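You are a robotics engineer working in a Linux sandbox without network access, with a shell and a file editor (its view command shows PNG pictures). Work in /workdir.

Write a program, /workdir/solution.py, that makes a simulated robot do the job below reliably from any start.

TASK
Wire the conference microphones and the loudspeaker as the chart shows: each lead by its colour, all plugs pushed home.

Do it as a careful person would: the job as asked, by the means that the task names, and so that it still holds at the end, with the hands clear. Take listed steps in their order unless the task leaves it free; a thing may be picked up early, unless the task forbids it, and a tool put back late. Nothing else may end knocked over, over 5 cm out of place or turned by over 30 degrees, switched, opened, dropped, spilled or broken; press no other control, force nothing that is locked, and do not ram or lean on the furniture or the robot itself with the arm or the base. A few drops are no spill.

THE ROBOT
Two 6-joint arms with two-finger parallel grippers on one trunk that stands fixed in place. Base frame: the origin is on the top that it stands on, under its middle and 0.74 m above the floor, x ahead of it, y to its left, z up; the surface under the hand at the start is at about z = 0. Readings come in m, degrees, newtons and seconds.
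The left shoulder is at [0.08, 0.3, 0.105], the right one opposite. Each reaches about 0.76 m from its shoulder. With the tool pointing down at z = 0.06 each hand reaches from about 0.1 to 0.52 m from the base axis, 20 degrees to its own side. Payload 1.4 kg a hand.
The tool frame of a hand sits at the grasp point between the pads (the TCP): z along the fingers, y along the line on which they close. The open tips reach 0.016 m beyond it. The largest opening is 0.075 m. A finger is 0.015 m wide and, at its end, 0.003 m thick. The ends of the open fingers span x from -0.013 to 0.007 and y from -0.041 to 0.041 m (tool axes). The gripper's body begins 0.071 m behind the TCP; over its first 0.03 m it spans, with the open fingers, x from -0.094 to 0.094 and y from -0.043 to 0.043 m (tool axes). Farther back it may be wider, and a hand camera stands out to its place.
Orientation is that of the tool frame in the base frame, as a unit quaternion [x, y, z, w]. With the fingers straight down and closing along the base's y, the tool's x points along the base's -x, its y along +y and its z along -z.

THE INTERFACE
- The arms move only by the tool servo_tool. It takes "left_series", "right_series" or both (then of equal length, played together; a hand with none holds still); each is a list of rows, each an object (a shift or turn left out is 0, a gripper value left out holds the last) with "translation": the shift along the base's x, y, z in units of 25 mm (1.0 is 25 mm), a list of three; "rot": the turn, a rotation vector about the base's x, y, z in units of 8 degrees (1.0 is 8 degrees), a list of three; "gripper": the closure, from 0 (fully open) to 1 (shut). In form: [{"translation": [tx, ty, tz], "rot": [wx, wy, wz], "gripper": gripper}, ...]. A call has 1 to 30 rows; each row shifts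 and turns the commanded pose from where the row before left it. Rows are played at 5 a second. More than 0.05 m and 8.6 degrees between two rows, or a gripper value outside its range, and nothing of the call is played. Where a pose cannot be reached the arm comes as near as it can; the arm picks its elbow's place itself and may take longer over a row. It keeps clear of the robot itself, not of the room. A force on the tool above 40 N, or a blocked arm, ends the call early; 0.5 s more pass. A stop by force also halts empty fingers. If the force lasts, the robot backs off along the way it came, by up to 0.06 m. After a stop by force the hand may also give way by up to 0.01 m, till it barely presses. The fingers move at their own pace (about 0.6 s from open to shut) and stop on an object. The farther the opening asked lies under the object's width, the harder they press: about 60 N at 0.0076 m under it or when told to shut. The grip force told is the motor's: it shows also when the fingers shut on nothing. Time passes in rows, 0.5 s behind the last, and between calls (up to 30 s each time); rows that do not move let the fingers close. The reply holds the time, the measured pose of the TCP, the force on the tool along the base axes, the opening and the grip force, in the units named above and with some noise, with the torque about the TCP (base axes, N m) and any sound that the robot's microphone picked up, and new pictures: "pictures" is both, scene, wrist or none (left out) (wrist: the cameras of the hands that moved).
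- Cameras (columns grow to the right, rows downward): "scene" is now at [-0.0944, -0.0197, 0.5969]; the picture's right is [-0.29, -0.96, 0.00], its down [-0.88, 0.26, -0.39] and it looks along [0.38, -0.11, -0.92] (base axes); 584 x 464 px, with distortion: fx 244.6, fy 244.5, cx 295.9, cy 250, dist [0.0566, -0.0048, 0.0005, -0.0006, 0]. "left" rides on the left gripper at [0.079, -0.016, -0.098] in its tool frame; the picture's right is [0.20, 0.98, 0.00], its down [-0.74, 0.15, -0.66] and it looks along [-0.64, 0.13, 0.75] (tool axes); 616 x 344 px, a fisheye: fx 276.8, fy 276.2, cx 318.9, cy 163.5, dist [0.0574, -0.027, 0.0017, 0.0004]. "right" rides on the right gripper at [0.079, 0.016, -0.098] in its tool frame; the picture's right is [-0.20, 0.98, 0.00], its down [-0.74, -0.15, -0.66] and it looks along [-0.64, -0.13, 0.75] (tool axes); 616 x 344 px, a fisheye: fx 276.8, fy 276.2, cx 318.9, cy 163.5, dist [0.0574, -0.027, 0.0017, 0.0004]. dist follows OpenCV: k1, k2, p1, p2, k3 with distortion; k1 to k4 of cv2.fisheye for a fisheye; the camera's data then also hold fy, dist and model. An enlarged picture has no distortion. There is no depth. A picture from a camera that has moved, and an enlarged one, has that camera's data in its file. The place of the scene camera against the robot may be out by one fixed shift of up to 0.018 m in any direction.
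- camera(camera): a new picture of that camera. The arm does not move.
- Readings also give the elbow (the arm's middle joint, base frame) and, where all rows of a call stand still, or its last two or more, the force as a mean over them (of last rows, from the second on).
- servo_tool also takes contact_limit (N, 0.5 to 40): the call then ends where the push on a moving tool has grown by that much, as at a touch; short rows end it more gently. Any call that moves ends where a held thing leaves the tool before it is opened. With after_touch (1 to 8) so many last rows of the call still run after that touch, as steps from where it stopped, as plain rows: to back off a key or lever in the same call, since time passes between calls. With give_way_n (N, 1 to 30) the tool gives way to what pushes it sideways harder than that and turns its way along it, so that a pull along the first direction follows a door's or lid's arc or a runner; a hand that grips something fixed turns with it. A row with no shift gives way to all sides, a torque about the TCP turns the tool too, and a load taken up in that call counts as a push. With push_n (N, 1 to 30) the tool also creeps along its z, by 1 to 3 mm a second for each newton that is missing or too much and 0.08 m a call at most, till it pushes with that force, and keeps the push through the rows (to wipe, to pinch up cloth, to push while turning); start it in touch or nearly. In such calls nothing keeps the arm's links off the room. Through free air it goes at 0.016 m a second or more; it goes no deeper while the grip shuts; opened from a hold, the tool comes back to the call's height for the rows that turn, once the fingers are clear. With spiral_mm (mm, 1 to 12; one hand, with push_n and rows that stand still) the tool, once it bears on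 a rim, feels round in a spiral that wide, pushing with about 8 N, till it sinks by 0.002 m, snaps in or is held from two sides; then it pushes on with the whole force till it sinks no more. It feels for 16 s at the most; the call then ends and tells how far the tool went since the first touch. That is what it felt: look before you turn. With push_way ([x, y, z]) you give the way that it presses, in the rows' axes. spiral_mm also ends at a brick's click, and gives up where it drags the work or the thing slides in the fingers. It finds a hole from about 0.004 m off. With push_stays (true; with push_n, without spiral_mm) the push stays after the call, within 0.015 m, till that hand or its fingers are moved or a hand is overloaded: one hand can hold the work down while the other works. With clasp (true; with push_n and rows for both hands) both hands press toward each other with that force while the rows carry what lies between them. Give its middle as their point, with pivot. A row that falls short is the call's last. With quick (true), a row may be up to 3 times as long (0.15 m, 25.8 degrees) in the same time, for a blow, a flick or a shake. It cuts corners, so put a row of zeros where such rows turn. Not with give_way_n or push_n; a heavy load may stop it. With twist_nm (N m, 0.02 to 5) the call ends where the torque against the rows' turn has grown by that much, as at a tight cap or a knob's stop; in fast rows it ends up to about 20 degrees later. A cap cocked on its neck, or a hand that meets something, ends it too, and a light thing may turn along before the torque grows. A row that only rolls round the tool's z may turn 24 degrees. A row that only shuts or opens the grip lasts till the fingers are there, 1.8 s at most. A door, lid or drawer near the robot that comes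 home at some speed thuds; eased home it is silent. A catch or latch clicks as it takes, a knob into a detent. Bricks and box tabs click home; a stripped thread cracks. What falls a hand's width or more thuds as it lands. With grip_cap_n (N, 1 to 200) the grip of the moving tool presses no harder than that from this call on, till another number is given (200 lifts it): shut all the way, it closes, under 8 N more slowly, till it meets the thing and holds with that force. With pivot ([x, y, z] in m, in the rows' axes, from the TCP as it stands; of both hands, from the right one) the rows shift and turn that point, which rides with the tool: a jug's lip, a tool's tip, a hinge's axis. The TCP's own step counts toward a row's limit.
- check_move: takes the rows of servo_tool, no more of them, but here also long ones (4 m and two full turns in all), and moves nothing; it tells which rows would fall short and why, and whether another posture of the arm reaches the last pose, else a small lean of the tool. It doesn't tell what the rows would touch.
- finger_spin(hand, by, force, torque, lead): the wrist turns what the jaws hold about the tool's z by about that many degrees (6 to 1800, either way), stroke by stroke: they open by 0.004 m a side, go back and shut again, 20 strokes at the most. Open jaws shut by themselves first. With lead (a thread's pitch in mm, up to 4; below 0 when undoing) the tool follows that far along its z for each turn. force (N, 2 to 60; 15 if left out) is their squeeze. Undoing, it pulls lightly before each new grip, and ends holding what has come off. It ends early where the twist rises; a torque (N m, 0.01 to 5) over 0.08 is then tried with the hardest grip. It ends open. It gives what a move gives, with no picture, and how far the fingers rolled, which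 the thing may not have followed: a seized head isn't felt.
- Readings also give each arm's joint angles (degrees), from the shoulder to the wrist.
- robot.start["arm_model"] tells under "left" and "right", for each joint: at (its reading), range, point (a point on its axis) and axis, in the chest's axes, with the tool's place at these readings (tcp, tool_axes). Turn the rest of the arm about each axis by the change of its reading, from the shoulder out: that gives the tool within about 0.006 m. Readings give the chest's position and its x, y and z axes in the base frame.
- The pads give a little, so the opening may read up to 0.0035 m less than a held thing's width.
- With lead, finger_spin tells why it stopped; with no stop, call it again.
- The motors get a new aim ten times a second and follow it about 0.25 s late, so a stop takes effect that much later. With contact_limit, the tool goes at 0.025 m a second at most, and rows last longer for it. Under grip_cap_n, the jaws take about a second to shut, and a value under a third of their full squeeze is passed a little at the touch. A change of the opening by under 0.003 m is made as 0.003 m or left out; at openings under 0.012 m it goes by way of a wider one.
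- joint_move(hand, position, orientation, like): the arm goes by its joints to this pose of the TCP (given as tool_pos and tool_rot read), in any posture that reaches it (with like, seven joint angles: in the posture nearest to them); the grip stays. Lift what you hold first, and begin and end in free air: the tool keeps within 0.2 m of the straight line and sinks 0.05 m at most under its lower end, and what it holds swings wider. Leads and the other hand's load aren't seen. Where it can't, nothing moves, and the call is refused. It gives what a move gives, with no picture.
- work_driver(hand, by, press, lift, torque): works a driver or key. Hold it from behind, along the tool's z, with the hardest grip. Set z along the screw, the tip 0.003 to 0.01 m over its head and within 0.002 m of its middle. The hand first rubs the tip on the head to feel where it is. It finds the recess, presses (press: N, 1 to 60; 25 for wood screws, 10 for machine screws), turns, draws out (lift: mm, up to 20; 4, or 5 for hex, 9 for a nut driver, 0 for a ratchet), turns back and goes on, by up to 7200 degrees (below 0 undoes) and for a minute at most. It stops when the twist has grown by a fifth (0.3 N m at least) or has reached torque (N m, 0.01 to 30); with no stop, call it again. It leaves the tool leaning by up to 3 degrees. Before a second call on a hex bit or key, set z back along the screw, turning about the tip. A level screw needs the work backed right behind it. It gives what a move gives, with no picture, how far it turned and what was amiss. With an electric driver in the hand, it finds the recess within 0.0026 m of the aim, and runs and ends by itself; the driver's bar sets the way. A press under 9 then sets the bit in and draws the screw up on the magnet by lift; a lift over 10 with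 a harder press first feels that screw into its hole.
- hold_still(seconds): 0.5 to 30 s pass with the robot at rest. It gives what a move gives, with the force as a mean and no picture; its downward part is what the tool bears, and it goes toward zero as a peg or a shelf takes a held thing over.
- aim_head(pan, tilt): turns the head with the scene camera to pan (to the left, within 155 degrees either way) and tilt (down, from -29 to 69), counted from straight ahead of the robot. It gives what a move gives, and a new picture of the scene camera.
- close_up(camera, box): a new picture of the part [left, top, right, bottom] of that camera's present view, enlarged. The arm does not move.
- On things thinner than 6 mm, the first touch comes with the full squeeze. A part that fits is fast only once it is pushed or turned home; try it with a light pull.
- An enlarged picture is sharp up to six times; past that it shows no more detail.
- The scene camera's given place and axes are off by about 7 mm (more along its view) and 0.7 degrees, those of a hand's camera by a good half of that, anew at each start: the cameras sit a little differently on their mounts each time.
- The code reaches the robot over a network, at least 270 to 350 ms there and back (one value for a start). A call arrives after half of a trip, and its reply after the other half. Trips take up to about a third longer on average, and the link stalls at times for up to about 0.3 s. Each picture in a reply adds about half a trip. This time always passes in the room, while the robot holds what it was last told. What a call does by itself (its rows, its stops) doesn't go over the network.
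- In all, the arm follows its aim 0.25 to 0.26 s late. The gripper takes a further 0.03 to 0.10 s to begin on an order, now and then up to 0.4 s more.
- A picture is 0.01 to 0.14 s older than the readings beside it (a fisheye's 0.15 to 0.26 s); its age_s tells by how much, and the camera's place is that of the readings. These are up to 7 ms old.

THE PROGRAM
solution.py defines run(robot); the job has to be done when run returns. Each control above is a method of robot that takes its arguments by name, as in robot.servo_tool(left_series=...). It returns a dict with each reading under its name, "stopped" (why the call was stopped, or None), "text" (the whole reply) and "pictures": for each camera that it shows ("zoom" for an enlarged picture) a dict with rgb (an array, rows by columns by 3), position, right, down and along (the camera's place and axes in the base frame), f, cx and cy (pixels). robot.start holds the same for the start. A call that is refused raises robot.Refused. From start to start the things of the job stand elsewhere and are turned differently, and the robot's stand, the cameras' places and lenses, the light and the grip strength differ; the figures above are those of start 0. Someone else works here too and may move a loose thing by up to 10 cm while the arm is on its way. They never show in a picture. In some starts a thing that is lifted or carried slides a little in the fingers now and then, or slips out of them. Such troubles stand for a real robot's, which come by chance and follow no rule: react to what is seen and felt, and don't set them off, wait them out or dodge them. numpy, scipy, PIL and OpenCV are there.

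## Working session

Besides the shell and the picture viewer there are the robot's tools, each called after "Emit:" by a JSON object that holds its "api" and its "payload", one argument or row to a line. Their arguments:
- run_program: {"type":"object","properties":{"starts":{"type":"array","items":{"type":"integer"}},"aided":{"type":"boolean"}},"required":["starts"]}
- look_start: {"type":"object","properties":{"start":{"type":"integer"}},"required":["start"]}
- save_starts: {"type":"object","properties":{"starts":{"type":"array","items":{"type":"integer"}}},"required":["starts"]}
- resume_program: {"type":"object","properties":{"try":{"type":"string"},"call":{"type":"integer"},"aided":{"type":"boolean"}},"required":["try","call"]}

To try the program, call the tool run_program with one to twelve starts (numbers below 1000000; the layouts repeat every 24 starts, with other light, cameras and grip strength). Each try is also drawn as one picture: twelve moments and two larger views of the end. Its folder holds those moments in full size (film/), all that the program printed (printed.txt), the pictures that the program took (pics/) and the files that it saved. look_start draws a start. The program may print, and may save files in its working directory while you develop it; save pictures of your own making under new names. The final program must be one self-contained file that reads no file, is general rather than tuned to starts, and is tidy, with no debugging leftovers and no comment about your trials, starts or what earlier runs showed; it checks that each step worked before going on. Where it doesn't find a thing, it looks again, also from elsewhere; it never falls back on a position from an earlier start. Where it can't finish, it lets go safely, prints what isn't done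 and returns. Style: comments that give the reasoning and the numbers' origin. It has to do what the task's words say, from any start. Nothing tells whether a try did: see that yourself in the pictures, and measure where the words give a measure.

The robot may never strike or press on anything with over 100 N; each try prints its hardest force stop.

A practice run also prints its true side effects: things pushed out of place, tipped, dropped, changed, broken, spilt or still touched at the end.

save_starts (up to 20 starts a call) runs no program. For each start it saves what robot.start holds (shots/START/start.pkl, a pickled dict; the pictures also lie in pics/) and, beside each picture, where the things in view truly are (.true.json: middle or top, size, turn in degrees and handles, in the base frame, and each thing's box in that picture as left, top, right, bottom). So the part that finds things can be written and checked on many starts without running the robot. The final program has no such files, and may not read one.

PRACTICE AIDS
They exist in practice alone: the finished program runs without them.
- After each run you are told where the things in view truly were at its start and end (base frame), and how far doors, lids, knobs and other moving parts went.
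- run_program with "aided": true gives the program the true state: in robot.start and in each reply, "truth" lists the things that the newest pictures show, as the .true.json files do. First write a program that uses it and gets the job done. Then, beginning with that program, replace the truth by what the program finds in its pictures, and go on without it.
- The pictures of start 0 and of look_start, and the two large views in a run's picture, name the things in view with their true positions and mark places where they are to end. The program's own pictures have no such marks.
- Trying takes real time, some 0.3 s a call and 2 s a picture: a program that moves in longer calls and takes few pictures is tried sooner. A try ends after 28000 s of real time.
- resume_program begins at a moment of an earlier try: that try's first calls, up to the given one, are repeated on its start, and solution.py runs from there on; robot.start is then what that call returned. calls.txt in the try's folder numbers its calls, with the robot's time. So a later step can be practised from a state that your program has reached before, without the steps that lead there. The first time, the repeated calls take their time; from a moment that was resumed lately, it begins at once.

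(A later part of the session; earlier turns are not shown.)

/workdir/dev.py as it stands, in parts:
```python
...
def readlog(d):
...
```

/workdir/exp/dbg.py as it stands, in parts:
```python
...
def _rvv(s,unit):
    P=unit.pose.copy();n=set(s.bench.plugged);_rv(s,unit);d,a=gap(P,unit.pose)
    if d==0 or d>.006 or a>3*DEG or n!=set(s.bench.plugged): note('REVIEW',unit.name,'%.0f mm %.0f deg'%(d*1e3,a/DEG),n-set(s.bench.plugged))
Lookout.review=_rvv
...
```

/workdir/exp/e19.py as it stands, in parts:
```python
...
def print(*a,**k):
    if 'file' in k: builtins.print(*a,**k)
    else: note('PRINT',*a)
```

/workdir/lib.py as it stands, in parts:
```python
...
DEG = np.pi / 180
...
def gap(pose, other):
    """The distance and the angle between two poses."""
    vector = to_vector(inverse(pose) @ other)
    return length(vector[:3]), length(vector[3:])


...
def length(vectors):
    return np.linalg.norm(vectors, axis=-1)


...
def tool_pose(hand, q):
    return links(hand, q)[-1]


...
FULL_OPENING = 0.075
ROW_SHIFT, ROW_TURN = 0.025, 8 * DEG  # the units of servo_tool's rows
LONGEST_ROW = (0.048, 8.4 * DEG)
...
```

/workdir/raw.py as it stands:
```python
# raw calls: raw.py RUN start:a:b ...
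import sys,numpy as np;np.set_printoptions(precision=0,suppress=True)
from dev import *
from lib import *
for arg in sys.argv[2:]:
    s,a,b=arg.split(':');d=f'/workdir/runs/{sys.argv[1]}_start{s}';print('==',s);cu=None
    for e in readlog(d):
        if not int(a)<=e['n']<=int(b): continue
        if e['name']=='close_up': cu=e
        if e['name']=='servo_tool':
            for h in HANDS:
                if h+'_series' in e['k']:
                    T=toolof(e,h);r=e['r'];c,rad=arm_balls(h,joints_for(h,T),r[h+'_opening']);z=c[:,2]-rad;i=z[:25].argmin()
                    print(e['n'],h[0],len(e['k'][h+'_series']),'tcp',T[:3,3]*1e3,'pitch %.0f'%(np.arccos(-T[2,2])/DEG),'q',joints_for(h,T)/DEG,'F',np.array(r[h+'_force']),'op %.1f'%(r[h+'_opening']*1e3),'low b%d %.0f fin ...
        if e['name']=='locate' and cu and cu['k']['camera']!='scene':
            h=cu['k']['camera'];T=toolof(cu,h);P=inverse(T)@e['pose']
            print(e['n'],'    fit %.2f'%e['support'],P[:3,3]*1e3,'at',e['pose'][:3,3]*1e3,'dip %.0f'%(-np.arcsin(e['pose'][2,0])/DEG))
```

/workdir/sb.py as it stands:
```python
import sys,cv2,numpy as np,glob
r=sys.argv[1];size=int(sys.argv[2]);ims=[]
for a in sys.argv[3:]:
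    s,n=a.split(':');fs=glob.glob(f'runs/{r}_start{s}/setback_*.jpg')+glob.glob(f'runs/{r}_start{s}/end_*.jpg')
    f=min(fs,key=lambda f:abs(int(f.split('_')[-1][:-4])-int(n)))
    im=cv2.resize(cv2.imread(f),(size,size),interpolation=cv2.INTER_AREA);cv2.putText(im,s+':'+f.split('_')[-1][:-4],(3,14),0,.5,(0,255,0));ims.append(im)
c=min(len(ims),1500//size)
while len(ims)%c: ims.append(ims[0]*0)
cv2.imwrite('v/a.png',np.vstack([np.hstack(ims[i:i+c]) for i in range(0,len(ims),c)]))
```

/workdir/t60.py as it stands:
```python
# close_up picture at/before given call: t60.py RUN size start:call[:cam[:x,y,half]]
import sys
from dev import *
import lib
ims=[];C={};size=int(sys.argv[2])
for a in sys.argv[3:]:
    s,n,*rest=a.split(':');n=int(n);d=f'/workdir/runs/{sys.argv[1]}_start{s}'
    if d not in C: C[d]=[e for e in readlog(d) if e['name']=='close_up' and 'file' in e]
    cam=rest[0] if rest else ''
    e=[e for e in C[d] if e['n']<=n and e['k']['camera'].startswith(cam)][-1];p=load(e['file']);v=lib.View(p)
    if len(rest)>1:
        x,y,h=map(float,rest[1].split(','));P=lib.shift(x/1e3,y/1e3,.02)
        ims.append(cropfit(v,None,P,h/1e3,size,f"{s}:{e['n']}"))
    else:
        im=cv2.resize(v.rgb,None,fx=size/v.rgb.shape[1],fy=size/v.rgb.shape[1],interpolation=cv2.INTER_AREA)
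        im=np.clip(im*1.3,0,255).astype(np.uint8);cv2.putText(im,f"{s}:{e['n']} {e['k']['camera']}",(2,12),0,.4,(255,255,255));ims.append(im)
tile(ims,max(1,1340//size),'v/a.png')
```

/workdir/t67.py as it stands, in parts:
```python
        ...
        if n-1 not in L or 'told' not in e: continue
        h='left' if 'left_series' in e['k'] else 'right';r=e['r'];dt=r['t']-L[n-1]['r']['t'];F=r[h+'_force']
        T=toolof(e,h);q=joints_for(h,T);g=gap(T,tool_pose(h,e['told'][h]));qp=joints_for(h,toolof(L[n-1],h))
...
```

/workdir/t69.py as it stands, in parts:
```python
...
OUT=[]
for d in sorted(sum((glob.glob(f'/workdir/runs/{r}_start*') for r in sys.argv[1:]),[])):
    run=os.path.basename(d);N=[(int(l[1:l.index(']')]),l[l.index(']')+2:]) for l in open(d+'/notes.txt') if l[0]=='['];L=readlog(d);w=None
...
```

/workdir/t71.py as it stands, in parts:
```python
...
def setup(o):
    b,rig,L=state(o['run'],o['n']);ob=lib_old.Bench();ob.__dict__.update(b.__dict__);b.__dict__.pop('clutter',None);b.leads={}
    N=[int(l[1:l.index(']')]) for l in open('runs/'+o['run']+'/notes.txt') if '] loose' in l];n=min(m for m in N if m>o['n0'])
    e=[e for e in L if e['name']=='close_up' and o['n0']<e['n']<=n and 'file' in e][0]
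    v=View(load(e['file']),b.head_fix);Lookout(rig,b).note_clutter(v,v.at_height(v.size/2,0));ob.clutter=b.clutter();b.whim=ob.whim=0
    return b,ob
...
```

View /workdir/v/a.png

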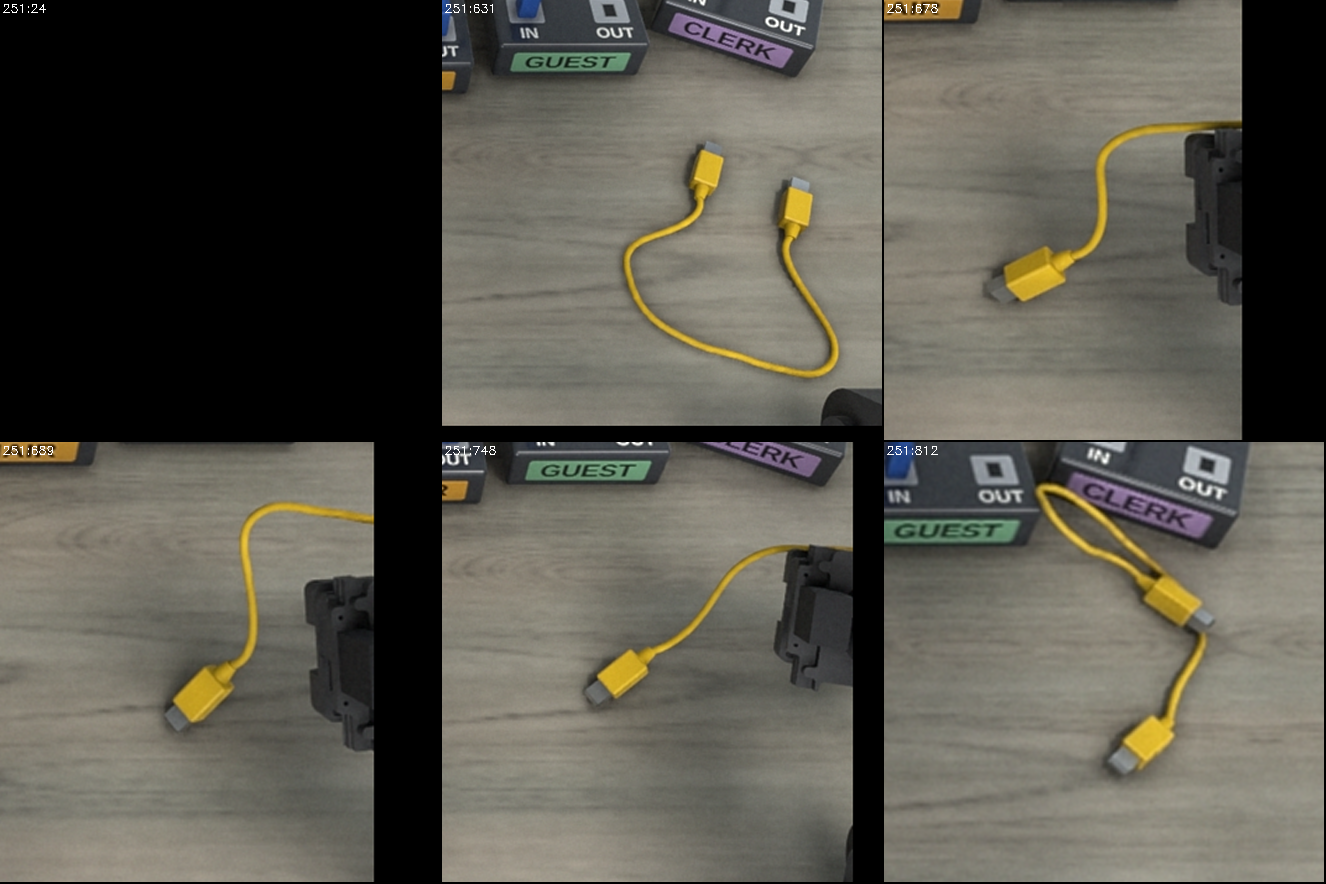

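```bash
cd /workdir && python t60.py 044 330 251:657:right 251:665:right 251:670:right 251:680:right 251:691:right 251:701:scene 251:716:left 251:720:left && cp v/a.png v/b.png && python sb.py 044 330 251:679 251:690 251:736 251:750 && python -c "
import cv2,numpy as np
a,b=cv2.imread('v/b.png'),cv2.imread('v/a.png');w=min(a.shape[1],b.shape[1]);cv2.imwrite('v/a.png',np.vstack([a[:,:w],b[:,:w]]))"; python raw.py 044 251:666:677 | cut -c1-150; ls runs/044_start251/film
```

```text
== 251
666 r 2 tcp [ 283.1 -130.3  123.3] pitch 58 q [  1.5  -4.4 136.3  44.6  57.6 -86.6] F [ 2.8 -0.3 -0.3] op 14.0 low b0 45 fing 87  
667 l 2 tcp [288.  -81.9 124.6] pitch 81 q [-39.5  16.7 134.  -47.8 -46.7  71.3] F [-0.8  0.3 -0.7] op 34.4 low b0 45 fing 95  
668 l 9 tcp [285.7 -23.2 133.6] pitch 81 q [-31.3   7.8 141.4 -43.4 -54.4  68.1] F [-0.7  0.4 -0.9] op 34.4 low b0 45 fing 104  
669 l 20 tcp [277.5 300.4 334.3] pitch 51 q [  0.4 -29.7  85.8  73.2  -0.4  -0.2] F [-0.8  0.7  0.4] op 34.4 low b0 45 fing 321  
671 r 15 tcp [181.7  -0.2 110.3] pitch 0 q [ 60.   11.   95.9  72.8   0.2 -86. ] F [ 0.  -1.3 -0.7] op 14.0 low b0 45 fing 94  
672 r 30 tcp [324.5 -84.4 154. ] pitch 30 q [ 59.9  11.4  95.4  72.6 -29.9  81. ] F [-0.8 -2.1 -1.4] op 14.2 low b0 45 fing 137  
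673 r 6 tcp [ 353.5 -102.3  201.2] pitch 49 q [ 59.9  11.3  95.5  72.8 -49.4  81.9] F [-1.3 -4.4 -1.4] op 14.2 low b0 45 fing 179  
674 r 26 tcp [226.  134.9 369. ] pitch 59 q [76.8  6.  67.2 47.9 -6.7 80.6] F [1.  3.7 4.8] op 14.2 low b0 45 fing 352  
676 r 30 tcp [ 242.8 -173.1   98.7] pitch 41 q [ 55.2 -47.8 151.3  37.4 -13.   70.6] F [1.2 2.7 2.6] op 14.0 low b0 45 fing 80  
677 r 11 tcp [ 241.5 -278.1   59.3] pitch 37 q [ 34.3 -55.7 159.2  42.7 -16.1  64.1] F [ 1.  -1.2 -0.4] op 14.0 low b0 45 fing 41  
00_0s.png
01_51s.png
02_101s.png
03_175s.png
04_296s.png
05_468s.png
06_728s.png
07_906s.png
08_1119s.png
09_1378s.png
10_1694s.png
11_2087s.png
```

View /workdir/v/a.png

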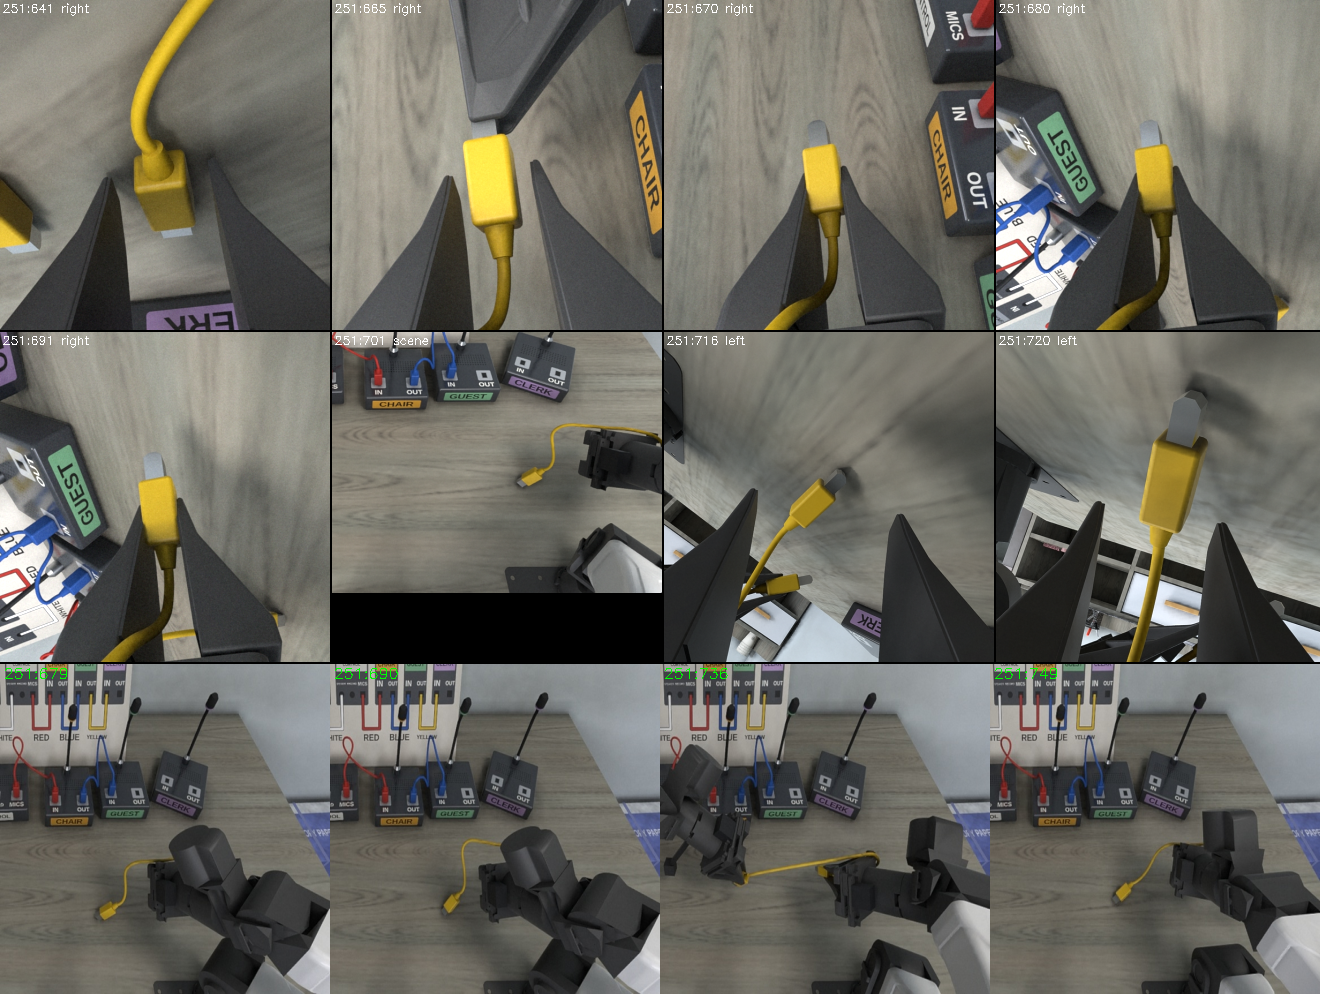

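View /workdir/runs/044_start251/film/10_1694s.png

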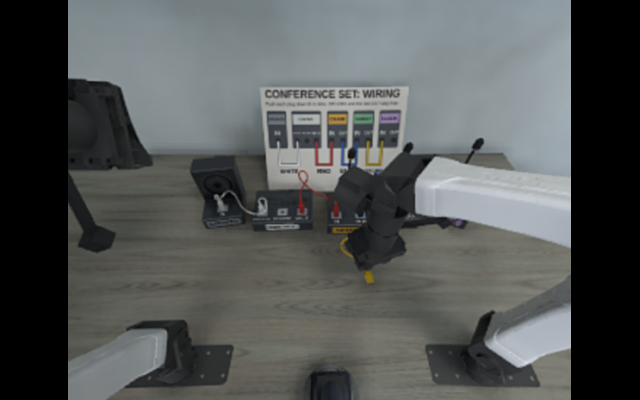

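```bash
cd /workdir; python raw.py 044 258:96:118 258:526:530 | grep -v fit | cut -c1-170; python t60.py 044 330 258:91:scene 258:84:right 258:101:right 258:104:right 258:110:right 258:119:right 258:131:right 258:149:scene
```

```text
== 258
96 l 5 tcp [176.6  42.6  20.8] pitch 19 q [-65.9  -0.3 129.   33.1  -4.1 -17.4] F [-0.8  2.5 -1. ] op 30.4 low b0 45 fing 4  
98 l 2 tcp [176.8  42.4  21. ] pitch 19 q [-65.9  -0.3 129.   33.1  -4.1 -17.3] F [-0.7  1.6 -1.1] op 10.5 low b0 45 fing 5  
99 l 8 tcp [176.   42.9  68.7] pitch 18 q [-66.   -3.8 120.7  45.2  -4.  -17.4] F [-0.1 -0.6 -0.2] op 10.5 low b0 45 fing 52  
100 l 22 tcp [285.3 112.3  89.8] pitch 50 q [-15.9   4.9 118.   48.5 -50.  -17.8] F [-0.2  1.4 -0.6] op 10.5 low b0 45 fing 73  
100 r 22 tcp [366.2 -49.4 119. ] pitch 36 q [ 46.5  11.2  96.6  47.4 -27.2 -43. ] F [-0.5  0.4 -0.6] op 14.3 low b0 45 fing 104  
102 r 12 tcp [412.4 -78.7  89.3] pitch 36 q [ 37.8  14.7  99.3  38.5 -23.4 -37.6] F [-1.1  0.6  1.6] op 14.3 low b0 45 fing 74  
103 r 9 tcp [426.5 -34.9  87.3] pitch 41 q [ 43.1  20.5  94.   35.3 -29.5 -40.6] F [-3.4 -3.9 -1.4] op 14.3 low b0 45 fing 73  
105 r 5 tcp [425.9 -32.1  79. ] pitch 41 q [ 43.3  21.7  93.8  35.1 -29.4 -41.6] F [-1.4 -1.   0.3] op 14.3 low b0 45 fing 64  
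107 r 9 tcp [424.9 -31.2  73.6] pitch 45 q [ 44.9  19.9  99.9  27.5 -33.3 -40.9] F [ 0.   3.2 10. ] op 14.3 low b0 45 fing 60  
109 r 26 tcp [421.4 -31.6  71. ] pitch 34 q [ 41.9  24.3  89.8  40.8 -24.2 -42.2] F [-3.7 -3.3  2.1] op 14.3 low b0 45 fing 56  
111 r 10 tcp [419.5 -29.8  66.8] pitch 36 q [ 42.8  24.   91.8  38.5 -26.  -42.1] F [2.7 1.1 9.6] op 14.3 low b0 45 fing 52  
112 r 4 tcp [418.8 -33.1  59.4] pitch 35 q [ 42.4  25.1  91.3  39.5 -25.5 -42.2] F [-3.  -2.5 15.2] op 14.3 low b0 45 fing 44  snap
113 r 4 tcp [421.1 -30.3  62.6] pitch 35 q [ 42.6  24.8  91.3  38.7 -25.8 -42.3] F [-2.7 -2.3  0.7] op 13.9 low b0 45 fing 47  
114 r 2 tcp [420.9 -30.1  62.7] pitch 35 q [ 42.6  24.8  91.2  38.8 -25.9 -42.3] F [ 0.  -0.9 -0.1] op 34.1 low b0 45 fing 47  
115 r 18 tcp [315.2 -37.5 140.8] pitch 29 q [ 53.1  19.1  78.9  74.2 -27.7 -52.3] F [  2.9   2.9 -10.8] op 34.4 low b0 45 fing 122  
116 r 16 tcp [ 281.2 -298.4  333.8] pitch 51 q [  0.7 -29.6  86.4  72.1  -0.7  -0.9] F [-0.2  0.4 -1.5] op 34.1 low b0 45 fing 321  pop
117 l 11 tcp [230.7   5.3 123.7] pitch 61 q [-34.7   4.6 119.   30.4 -57.7  10.5] F [ 0.1 -0.8 -0.3] op 10.5 low b0 45 fing 109  
118 r 23 tcp [255.5 -72.7 172.8] pitch 52 q [ 19.3   4.4 109.1  66.1  51.5 -46.3] F [-2.3  0.5 -1.3] op 60.1 low b0 45 fing 141  
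== 258
526 l 10 tcp [430.2 353.2  72.6] pitch 47 q [ 10.4  -4.7 131.4   7.2  -7.8 -11. ] F [-3.8 -2.7 17.8] op 13.6 low b0 45 fing 58  
527 l 4 tcp [429.7 352.2  60.3] pitch 44 q [ 10.8  -2.3 130.7   7.9  -9.1 -11.4] F [ 3.1 -0.7  8.3] op 13.6 low b14 44 fing 46  snap
528 l 2 tcp [429.7 352.2  60.2] pitch 44 q [ 10.8  -2.3 130.8   7.8  -9.1 -11.4] F [ 0.8 -1.3  8.4] op 13.6 low b14 44 fing 46  
529 l 2 tcp [426.4 349.4  58. ] pitch 44 q [ 10.6  -2.3 130.8   8.8  -9.6 -11.3] F [ 0.  -0.7 -0.4] op 24.8 low b14 44 fing 44 stopped in row 1 (left hand): the force on 
```

```bash
cd /workdir && cat > t74.py <<'E'
import sys,re,numpy as np;np.set_printoptions(precision=1,suppress=True,linewidth=180)
from dev import *
from lib import *
P=[];S=[];RT=[]
for d in sorted(sum((glob.glob(f'/workdir/runs/{r}_start*') for r in sys.argv[1:]),[])):
    N=[(int(l[1:l.index(']')]),l[l.index(']')+2:]) for l in open(d+'/notes.txt') if l[0]=='[']
    LL=readlog(d);L={e['n']:e for e in LL if 'r' in e};FO={e['n']:e for e in LL if e['name']=='follow'}
    hand=lambda e:'left' if 'left_series' in e['k'] else 'right'
    for n,t in N:
        if t.strip().startswith('press') and not L[n]['r']['stopped']: P.append(L[n]['r'][hand(L[n])+'_force'][2])
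        if t.startswith('let_go'):
            m=next((m for m in(n+1,n+2) if m in FO),None)
            if m is None: continue
            h=t.split()[1];F=np.array(L[m]['r'][h+'_force']);f=FO[m];g=gap(tool_pose(h,f['path'][-1]),tool_pose(h,f['q1']));home=any(k==n and u.startswith('HOME') for k,u in N)
            RT.append((home,length(F),g[0]*1e3))
            if length(F)>4.5 or g[0]>.012: print(d[-12:],m,h,home,len(f['path']),F,'%.0f mm %.0f deg'%(g[0]*1e3,g[1]/DEG))
    for e in L.values():
        if e['name']=='servo_tool' and e['r']['stopped'] and 'force' in e['r']['stopped']: S.append(e['r'][hand(e)+'_force'][2])
print('press',len(P),np.sort(P)[:12]);print('stops',np.sort(S));RT=np.array(RT);print(np.percentile(RT[RT[:,0]==1,1:],[50,90,97,100],axis=0))
E
python t74.py 041 044
```

```text
041_start150 109 left True 6 [ 1.5 -4.4  0.9] 6 mm 0 deg
041_start160 115 left True 6 [ 2.7 -4.   0.6] 3 mm 1 deg
041_start160 320 right False 6 [ 0.6  0.5 -0.1] 15 mm 1 deg
041_start164 204 right False 6 [0.  2.7 0.7] 13 mm 2 deg
041_start164 283 left True 6 [ 4.4 -4.  -1.9] 27 mm 6 deg
041_start164 307 right False 6 [-0.9  6.8 -2.9] 14 mm 3 deg
041_start164 325 left False 6 [ 5.9  0.4 -0.8] 13 mm 3 deg
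041_start164 648 left False 6 [-0.2  1.7  0.3] 13 mm 2 deg
044_start245 377 left True 15 [ 1.5 -1.9 -4. ] 91 mm 18 deg
044_start247 350 left True 15 [ 0.   1.3 -0.3] 12 mm 3 deg
044_start248 112 left True 15 [ 2.1 -5.   3. ] 4 mm 1 deg
044_start248 436 left True 15 [-1.  -0.3 -0.9] 94 mm 19 deg
044_start251 427 left False 6 [  6.7 -10.2  -1.4] 57 mm 13 deg
044_start251 498 right False 6 [-0.6  2.9  0.4] 14 mm 2 deg
044_start256 131 right False 6 [-5.6  0.5 -2.4] 3 mm 1 deg
044_start256 366 right False 6 [ 1.9  3.6 -0.2] 14 mm 2 deg
044_start256 441 right False 6 [4.5 3.7 3.7] 2 mm 1 deg
044_start258 115 right True 15 [  2.9   2.9 -10.8] 51 mm 13 deg
044_start259 137 right True 15 [2.9 4.3 0. ] 18 mm 3 deg
044_start259 453 left True 15 [ 0.8 -0.2 -0.6] 90 mm 19 deg
044_start260 562 left False 6 [4.7 1.6 1. ] 2 mm 0 deg
press 145 [ 7.6  8.2  8.3  8.8  9.5  9.7 10.3 10.3 10.6 10.8 11.1 11.5]
stops [-0.7 -0.4  0.4  1.9  2.1  2.3  2.7  2.7  5.6]
[[ 1.5  2.9]
 [ 3.1  6.7]
 [ 4.9 32. ]
 [11.6 93.7]]
```

View /workdir/v/a.png

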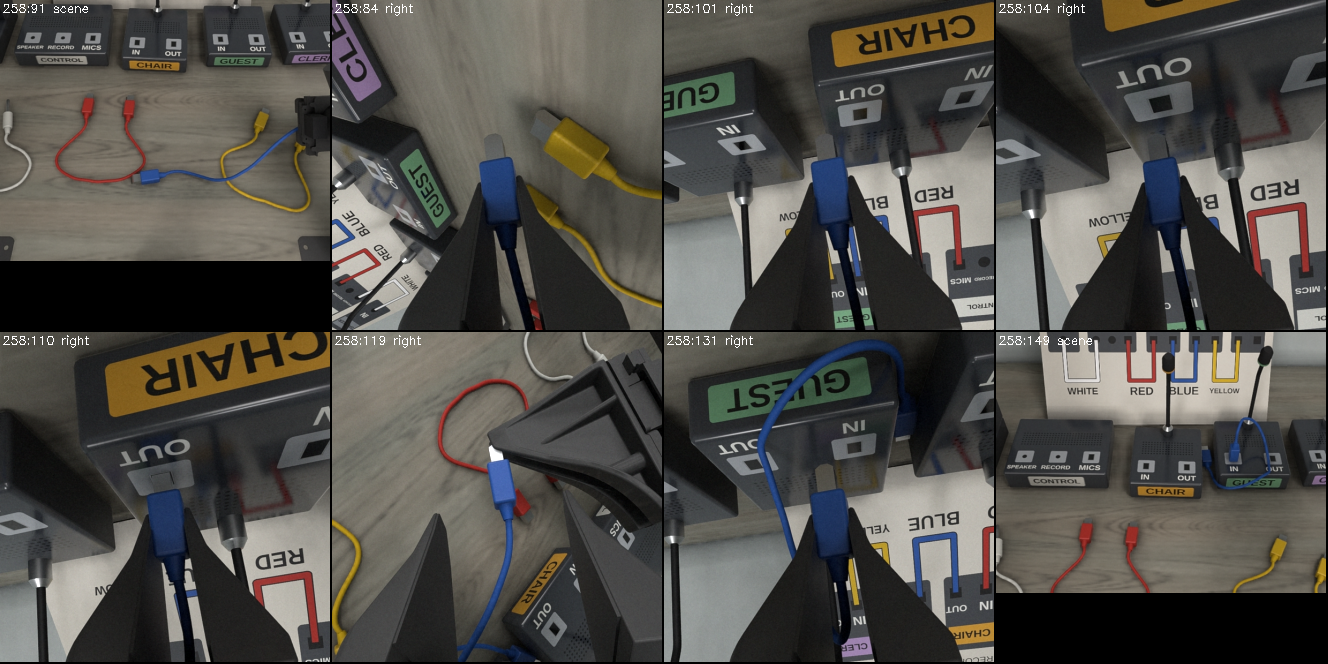

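```bash
cd /workdir && wc -l src/*.py && cat src/90_job.py
```

```text
   130 src/00_head.py
   148 src/10_arm.py
   187 src/20_rig.py
   100 src/30_view.py
   331 src/40_fit.py
   139 src/50_units.py
    56 src/55_chart.py
   132 src/60_bench.py
   447 src/70_plan.py
   134 src/80_sight.py
   305 src/85_hands.py
   166 src/87_plugging.py
   253 src/90_job.py
  2528 total
# ------------------------------------------------------------------------------------------------
# The job
# ------------------------------------------------------------------------------------------------

TRIES = 10  # for each lead; after half of them the other leads get their turn first


class Lead:
    """One try at plugging in those ends of a lead that are still loose."""

    def __init__(self, job, colour):
        self.rig, self.bench, self.lookout, self.hands = job.rig, job.bench, job.lookout, job.hands
        self.plug = self.hands.plug = Plug(colour)
        self.sockets = job.sockets(colour)
        self.bench.whim = min(job.tries[colour], 4)
        middle = np.mean([self.bench.socket(key)[:3, 3] for key in self.sockets], 0)
        self.front = np.r_[middle[:2] - 0.12 * self.bench.row[:2, X], PLUG_RADIUS]  # on the table
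        self.snags = 0  # how often the lead has not come out straight
        self.note_anchor()

    def note_anchor(self):
        self.hands.anchor = next((place(self.bench.socket(key) @ SEATED, TAIL)
                                  for key in self.sockets if key in self.bench.plugged), None)

    def empty_sockets(self, worker):
        """That nearer the helper comes first: the hands will have to meet within a cable of it."""
        return sorted((key for key in self.sockets if key not in self.bench.plugged),
                      key=lambda key: length(self.bench.socket(key)[:3, 3] - ARM_BASE[OTHER[worker]]))

    def pick_up(self, poses, onward):
        """Pick up one of some plugs; `onward` gives the cost of going on, by hand and part."""
        def plan(hand, pose):
            bench = self.bench.beside(self.rig.balls(OTHER[hand]))
            return plan_pick(bench, hand, self.plug, pose, onward[hand])

        pick = cheapest(plan(hand, pose) for hand in onward for pose in poses)
        if pick.cost == np.inf:
            raise Setback(f"the {self.plug.colour} plug cannot be got at")
        self.lookout.duds.append(pick.pose[:3, 3])
        part = self.hands.pick(pick, plan)
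        self.lookout.duds.pop()
        return pick.hand, part

    def fetch(self):
        """Bring a plug into a hand that reaches the sockets, gripped for plugging; gives that hand."""
        bench, hands, plug = self.bench, self.hands, self.plug
        costs = {hand: bench.whim * RANDOM.random() + sum(plan_plugging(bench, hand, plug, key)[0]
                                                          for key in self.empty_sockets(hand))
                 for hand in HANDS}
        detour = DETOUR + min(costs.values())
        poses = persist(self.lookout.loose_plugs, plug, self.front, 2 if hands.anchor is None else 1,
                        recover=self.lookout.change_view)
        hand, part = self.pick_up(poses, {
            hand: {"body": min(costs[hand], detour), "nose": costs[OTHER[hand]] + 1, "boot": detour}
            for hand in HANDS})
        if part == "nose":
            self.hand_over(OTHER[hand])
            return OTHER[hand]
        if part == "boot" or costs[hand] > detour:
            raise Setback(f"the {plug.colour} plug has to be laid down better first")
        self.regrip(hand)
        return hand

    def final_grasp(self, worker):
        return plan_plugging(self.bench, worker, self.plug, self.empty_sockets(worker)[0])[1]

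    def meeting(self, worker, vice, roll=0):
        """Where the worker can take a plug for plugging from the helper's grasp, the `vice`."""
        hold = turn(X, roll) @ self.final_grasp(worker)
        return plan_meeting(self.bench, self.plug, worker, hold, vice, self.hands.anchor, self.front)

    def regrip(self, worker):
        """The worker, who holds a plug by its body, has the helper hold it and takes it anew."""
        hands, final = self.hands, self.final_grasp(worker)
        hands.pass_to(OTHER[worker], "nose", lambda hold: plan_regrip(
            self.bench, self.plug, worker, hold, final, hands.anchor, self.front))
        hands.pass_to(worker, "body", partial(self.meeting, worker))
        hands.rest(OTHER[worker])

    def hand_over(self, worker):
        """The helper, who has picked a plug up by its nose, gives it to the worker.

        If the helper's fingers are in the way of the plug's wide faces, it takes another round.
        """
        hands, helper = self.hands, OTHER[worker]
        if self.meeting(worker, inverse(hands.held[helper])).cost < 4:
            hands.pass_to(worker, "body", partial(self.meeting, worker))
            hands.rest(helper)
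        else:
            hands.pass_to(worker, "body", partial(self.meeting, worker, roll=90 * DEG))
            self.regrip(worker)

    def fetch_far_end(self, worker):
        """Bring the other plug into the helper's hand.

        Left loose, it would be dragged up against the units, where no hand gets at it.  A free
        cable leaves it 0.19 to 0.33 m behind the worker, one that is caught 0.15 m.
        """
        rig, hands, helper = self.rig, self.hands, OTHER[worker]
        hands.clear(helper)
        hands.check_hold(worker, hand_view(rig, worker, 0.45, 0.15))
        spot = hands.lay_out(worker, self.snags > 0)
        poses = self.lookout.loose_plugs(self.plug, spot, 1, further=0)
        if gap(poses[0], rig.tool(worker))[0] > 0.18:
            return self.pick_up(poses, {helper: {"nose": 0}})
        self.snags += 1
        if self.snags < 3:
            raise Setback(f"the {self.plug.colour} cable is caught on a finger")
        return self.fetch_knotted_end(worker, spot)

    def fetch_knotted_end(self, worker, spot):
        """A lead that stays short has a loose knot, as comes of lifting one whose ends lie crossed.

        The worker leans out of the way.  If the helper cannot get at the other plug's nose, it
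        takes any part and draws the knot small.
        """
        rig, helper = self.rig, OTHER[worker]
        self.plug.leash = KNOTTED_LEASH
        rig.glide(worker, rig.tool(worker) @ turn(Y, -30 * DEG))
        start = rig.tool(worker)[:3, 3]
        poses = self.lookout.loose_plugs(self.plug, (start + spot) / 2, 1, further=0)
        if self.pick_up(poses, {helper: {"nose": 0, "body": DETOUR, "boot": DETOUR}})[1] != "nose":
            way = 0.88 * spot + 0.12 * start + 0.015 * UP - rig.tool(helper)[:3, 3]
            rig.glide(helper, shift(*way) @ rig.tool(helper), 0.008)
            raise Setback(f"the {self.plug.colour} lead has a knot")

    def carry_both(self, plugging):
        worker, helper = plugging.hand, OTHER[plugging.hand]
        waiting = plan_waiting(self.bench, helper, self.hands.held[helper], plugging.key,
                               plugging.tool_for(0, 0, 0))
        self.hands.travel({worker: nearest_joints(worker, plugging.lookout()),
                           helper: nearest_joints(helper, waiting)})

    def plug_last(self, worker):
        key, = self.empty_sockets(worker)

        def recover():
            self.regrip(worker)
            self.lookout.follow(self.bench.units[key[0]])

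        persist(lambda: Plugging(self.hands, worker, key).run(), recover=recover)

    def reseat(self, key):
        """Grip a plug that stands proud of its socket, and push it home."""
        bench, hands, plug = self.bench, self.hands, self.plug
        del bench.plugged[key]  # for now it is nothing to keep clear of
        plans = {hand: plan_plugging(bench, hand, plug, key) for hand in HANDS}
        hand = min(HANDS, key=lambda hand: plans[hand][0])
        hold = plans[hand][1]
        try:
            seat = plan_seat(bench, hand, plug, key, inverse(hold))
            seen = hands.find(hand, bench.socket(key) @ seat, hold)
            hands.take(hand, hands.close_in(hand, seen, hold, SNUG_OPENING), "body")
            Plugging(hands, hand, key).push_again()
        finally:
            bench.plugged[key] = plug.colour
            if hand in hands.engaged:
                hands.let_go(hand, RETREAT)

    def connect(self):
        worker = self.fetch()
        if self.hands.anchor is None:
            persist(self.fetch_far_end, worker, tries=7, recover=self.bench.vary)
            plugging = Plugging(self.hands, worker, self.empty_sockets(worker)[0])
            persist(self.carry_both, plugging, recover=self.bench.vary)
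            plugging.run()
            self.note_anchor()
            persist(self.hands.rest, worker)
            self.hand_over(worker)
        self.plug_last(worker)

    def tidy_up(self):
        """Lay down what is still held, and fold the arms."""
        rig, hands = self.rig, self.hands
        holding = [hand for hand in hands.held if rig.grips(hand)]
        if gap(rig.tool("left"), rig.tool("right"))[0] < 0.07:  # both hold the same plug
            holding = holding[:1]
        for hand in sorted(HANDS, key=lambda hand: hand in holding):
            if hand in holding:
                with suppress(Setback):
                    hands.lay_down(hand, self.front)
            hands.clear(hand)


class Job:
    def __init__(self, robot):
        self.rig, self.bench = Rig(robot), Bench()
        self.lookout, self.hands = Lookout(self.rig, self.bench), Hands(self.rig, self.bench)
        self.wiring = {}  # (unit, socket) -> colour
        self.tries = Counter()  # by colour

    def prepare(self):
        for hand in HANDS:
            persist(self.hands.fold, hand)
        for hand in HANDS:
            persist(self.hands.calibrate, hand)
        persist(self.lookout.find_units, recover=self.lookout.change_view)
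        self.wiring = persist(self.lookout.read_chart, recover=self.lookout.change_view)

    def sockets(self, colour):
        return [key for key in self.wiring if self.wiring[key] == colour]

    def is_proud(self, key):
        """Whether a plug that is in may not be home.

        The head camera mostly tells a flat plug's height to within 1.2 mm, and a white one's half
        as well.  A cable behind the plug can add 4 mm, so it takes more to overrule the ear.
        """
        bench = self.bench
        doubt = (2.5 if self.wiring[key] == "white" else 1.2) * MM
        doubt += 4 * MM * (bench.found_home.get(key) == self.rig.pops)
        return key in bench.plugged and (key not in bench.found_home
                                         or bench.rises.get(key, 0) > doubt)

    def missing(self):
        return [key for key in self.wiring if key not in self.bench.plugged or self.is_proud(key)]

    def rank(self, colour):
        """The middle leads come first, which clears the table where the hands meet."""
        return (self.tries[colour] // (TRIES // 2),
                sum(length(self.bench.socket(key)[:2, 3] - BETWEEN_ARMS)
                    for key in self.sockets(colour)))

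    def work(self):
        while True:
            for unit in self.bench.units.values():
                self.lookout.review(unit)
            colour = min((self.wiring[key] for key in self.missing()), key=self.rank, default=None)
            if colour is None or self.tries[colour] == TRIES:
                return
            lead = Lead(self, colour)
            try:
                for key in filter(self.is_proud, lead.sockets):
                    lead.reseat(key)
                if any(key not in self.bench.plugged for key in lead.sockets):
                    lead.connect()
            except Setback as setback:
                print(f"Setback with the {colour} lead: {setback}")
            self.tries[colour] += 1
            persist(lead.tidy_up)


def run(robot):
    job = Job(robot)
    try:
        job.prepare()
        job.work()
    except Setback as setback:
        print(f"Cannot go on: {setback}")
    if not job.wiring:
        print("Not done: no lead is plugged in")
    for key in job.missing():
        print(f"Not done: the {job.wiring[key]} lead is not home in {' '.join(key)}")
```

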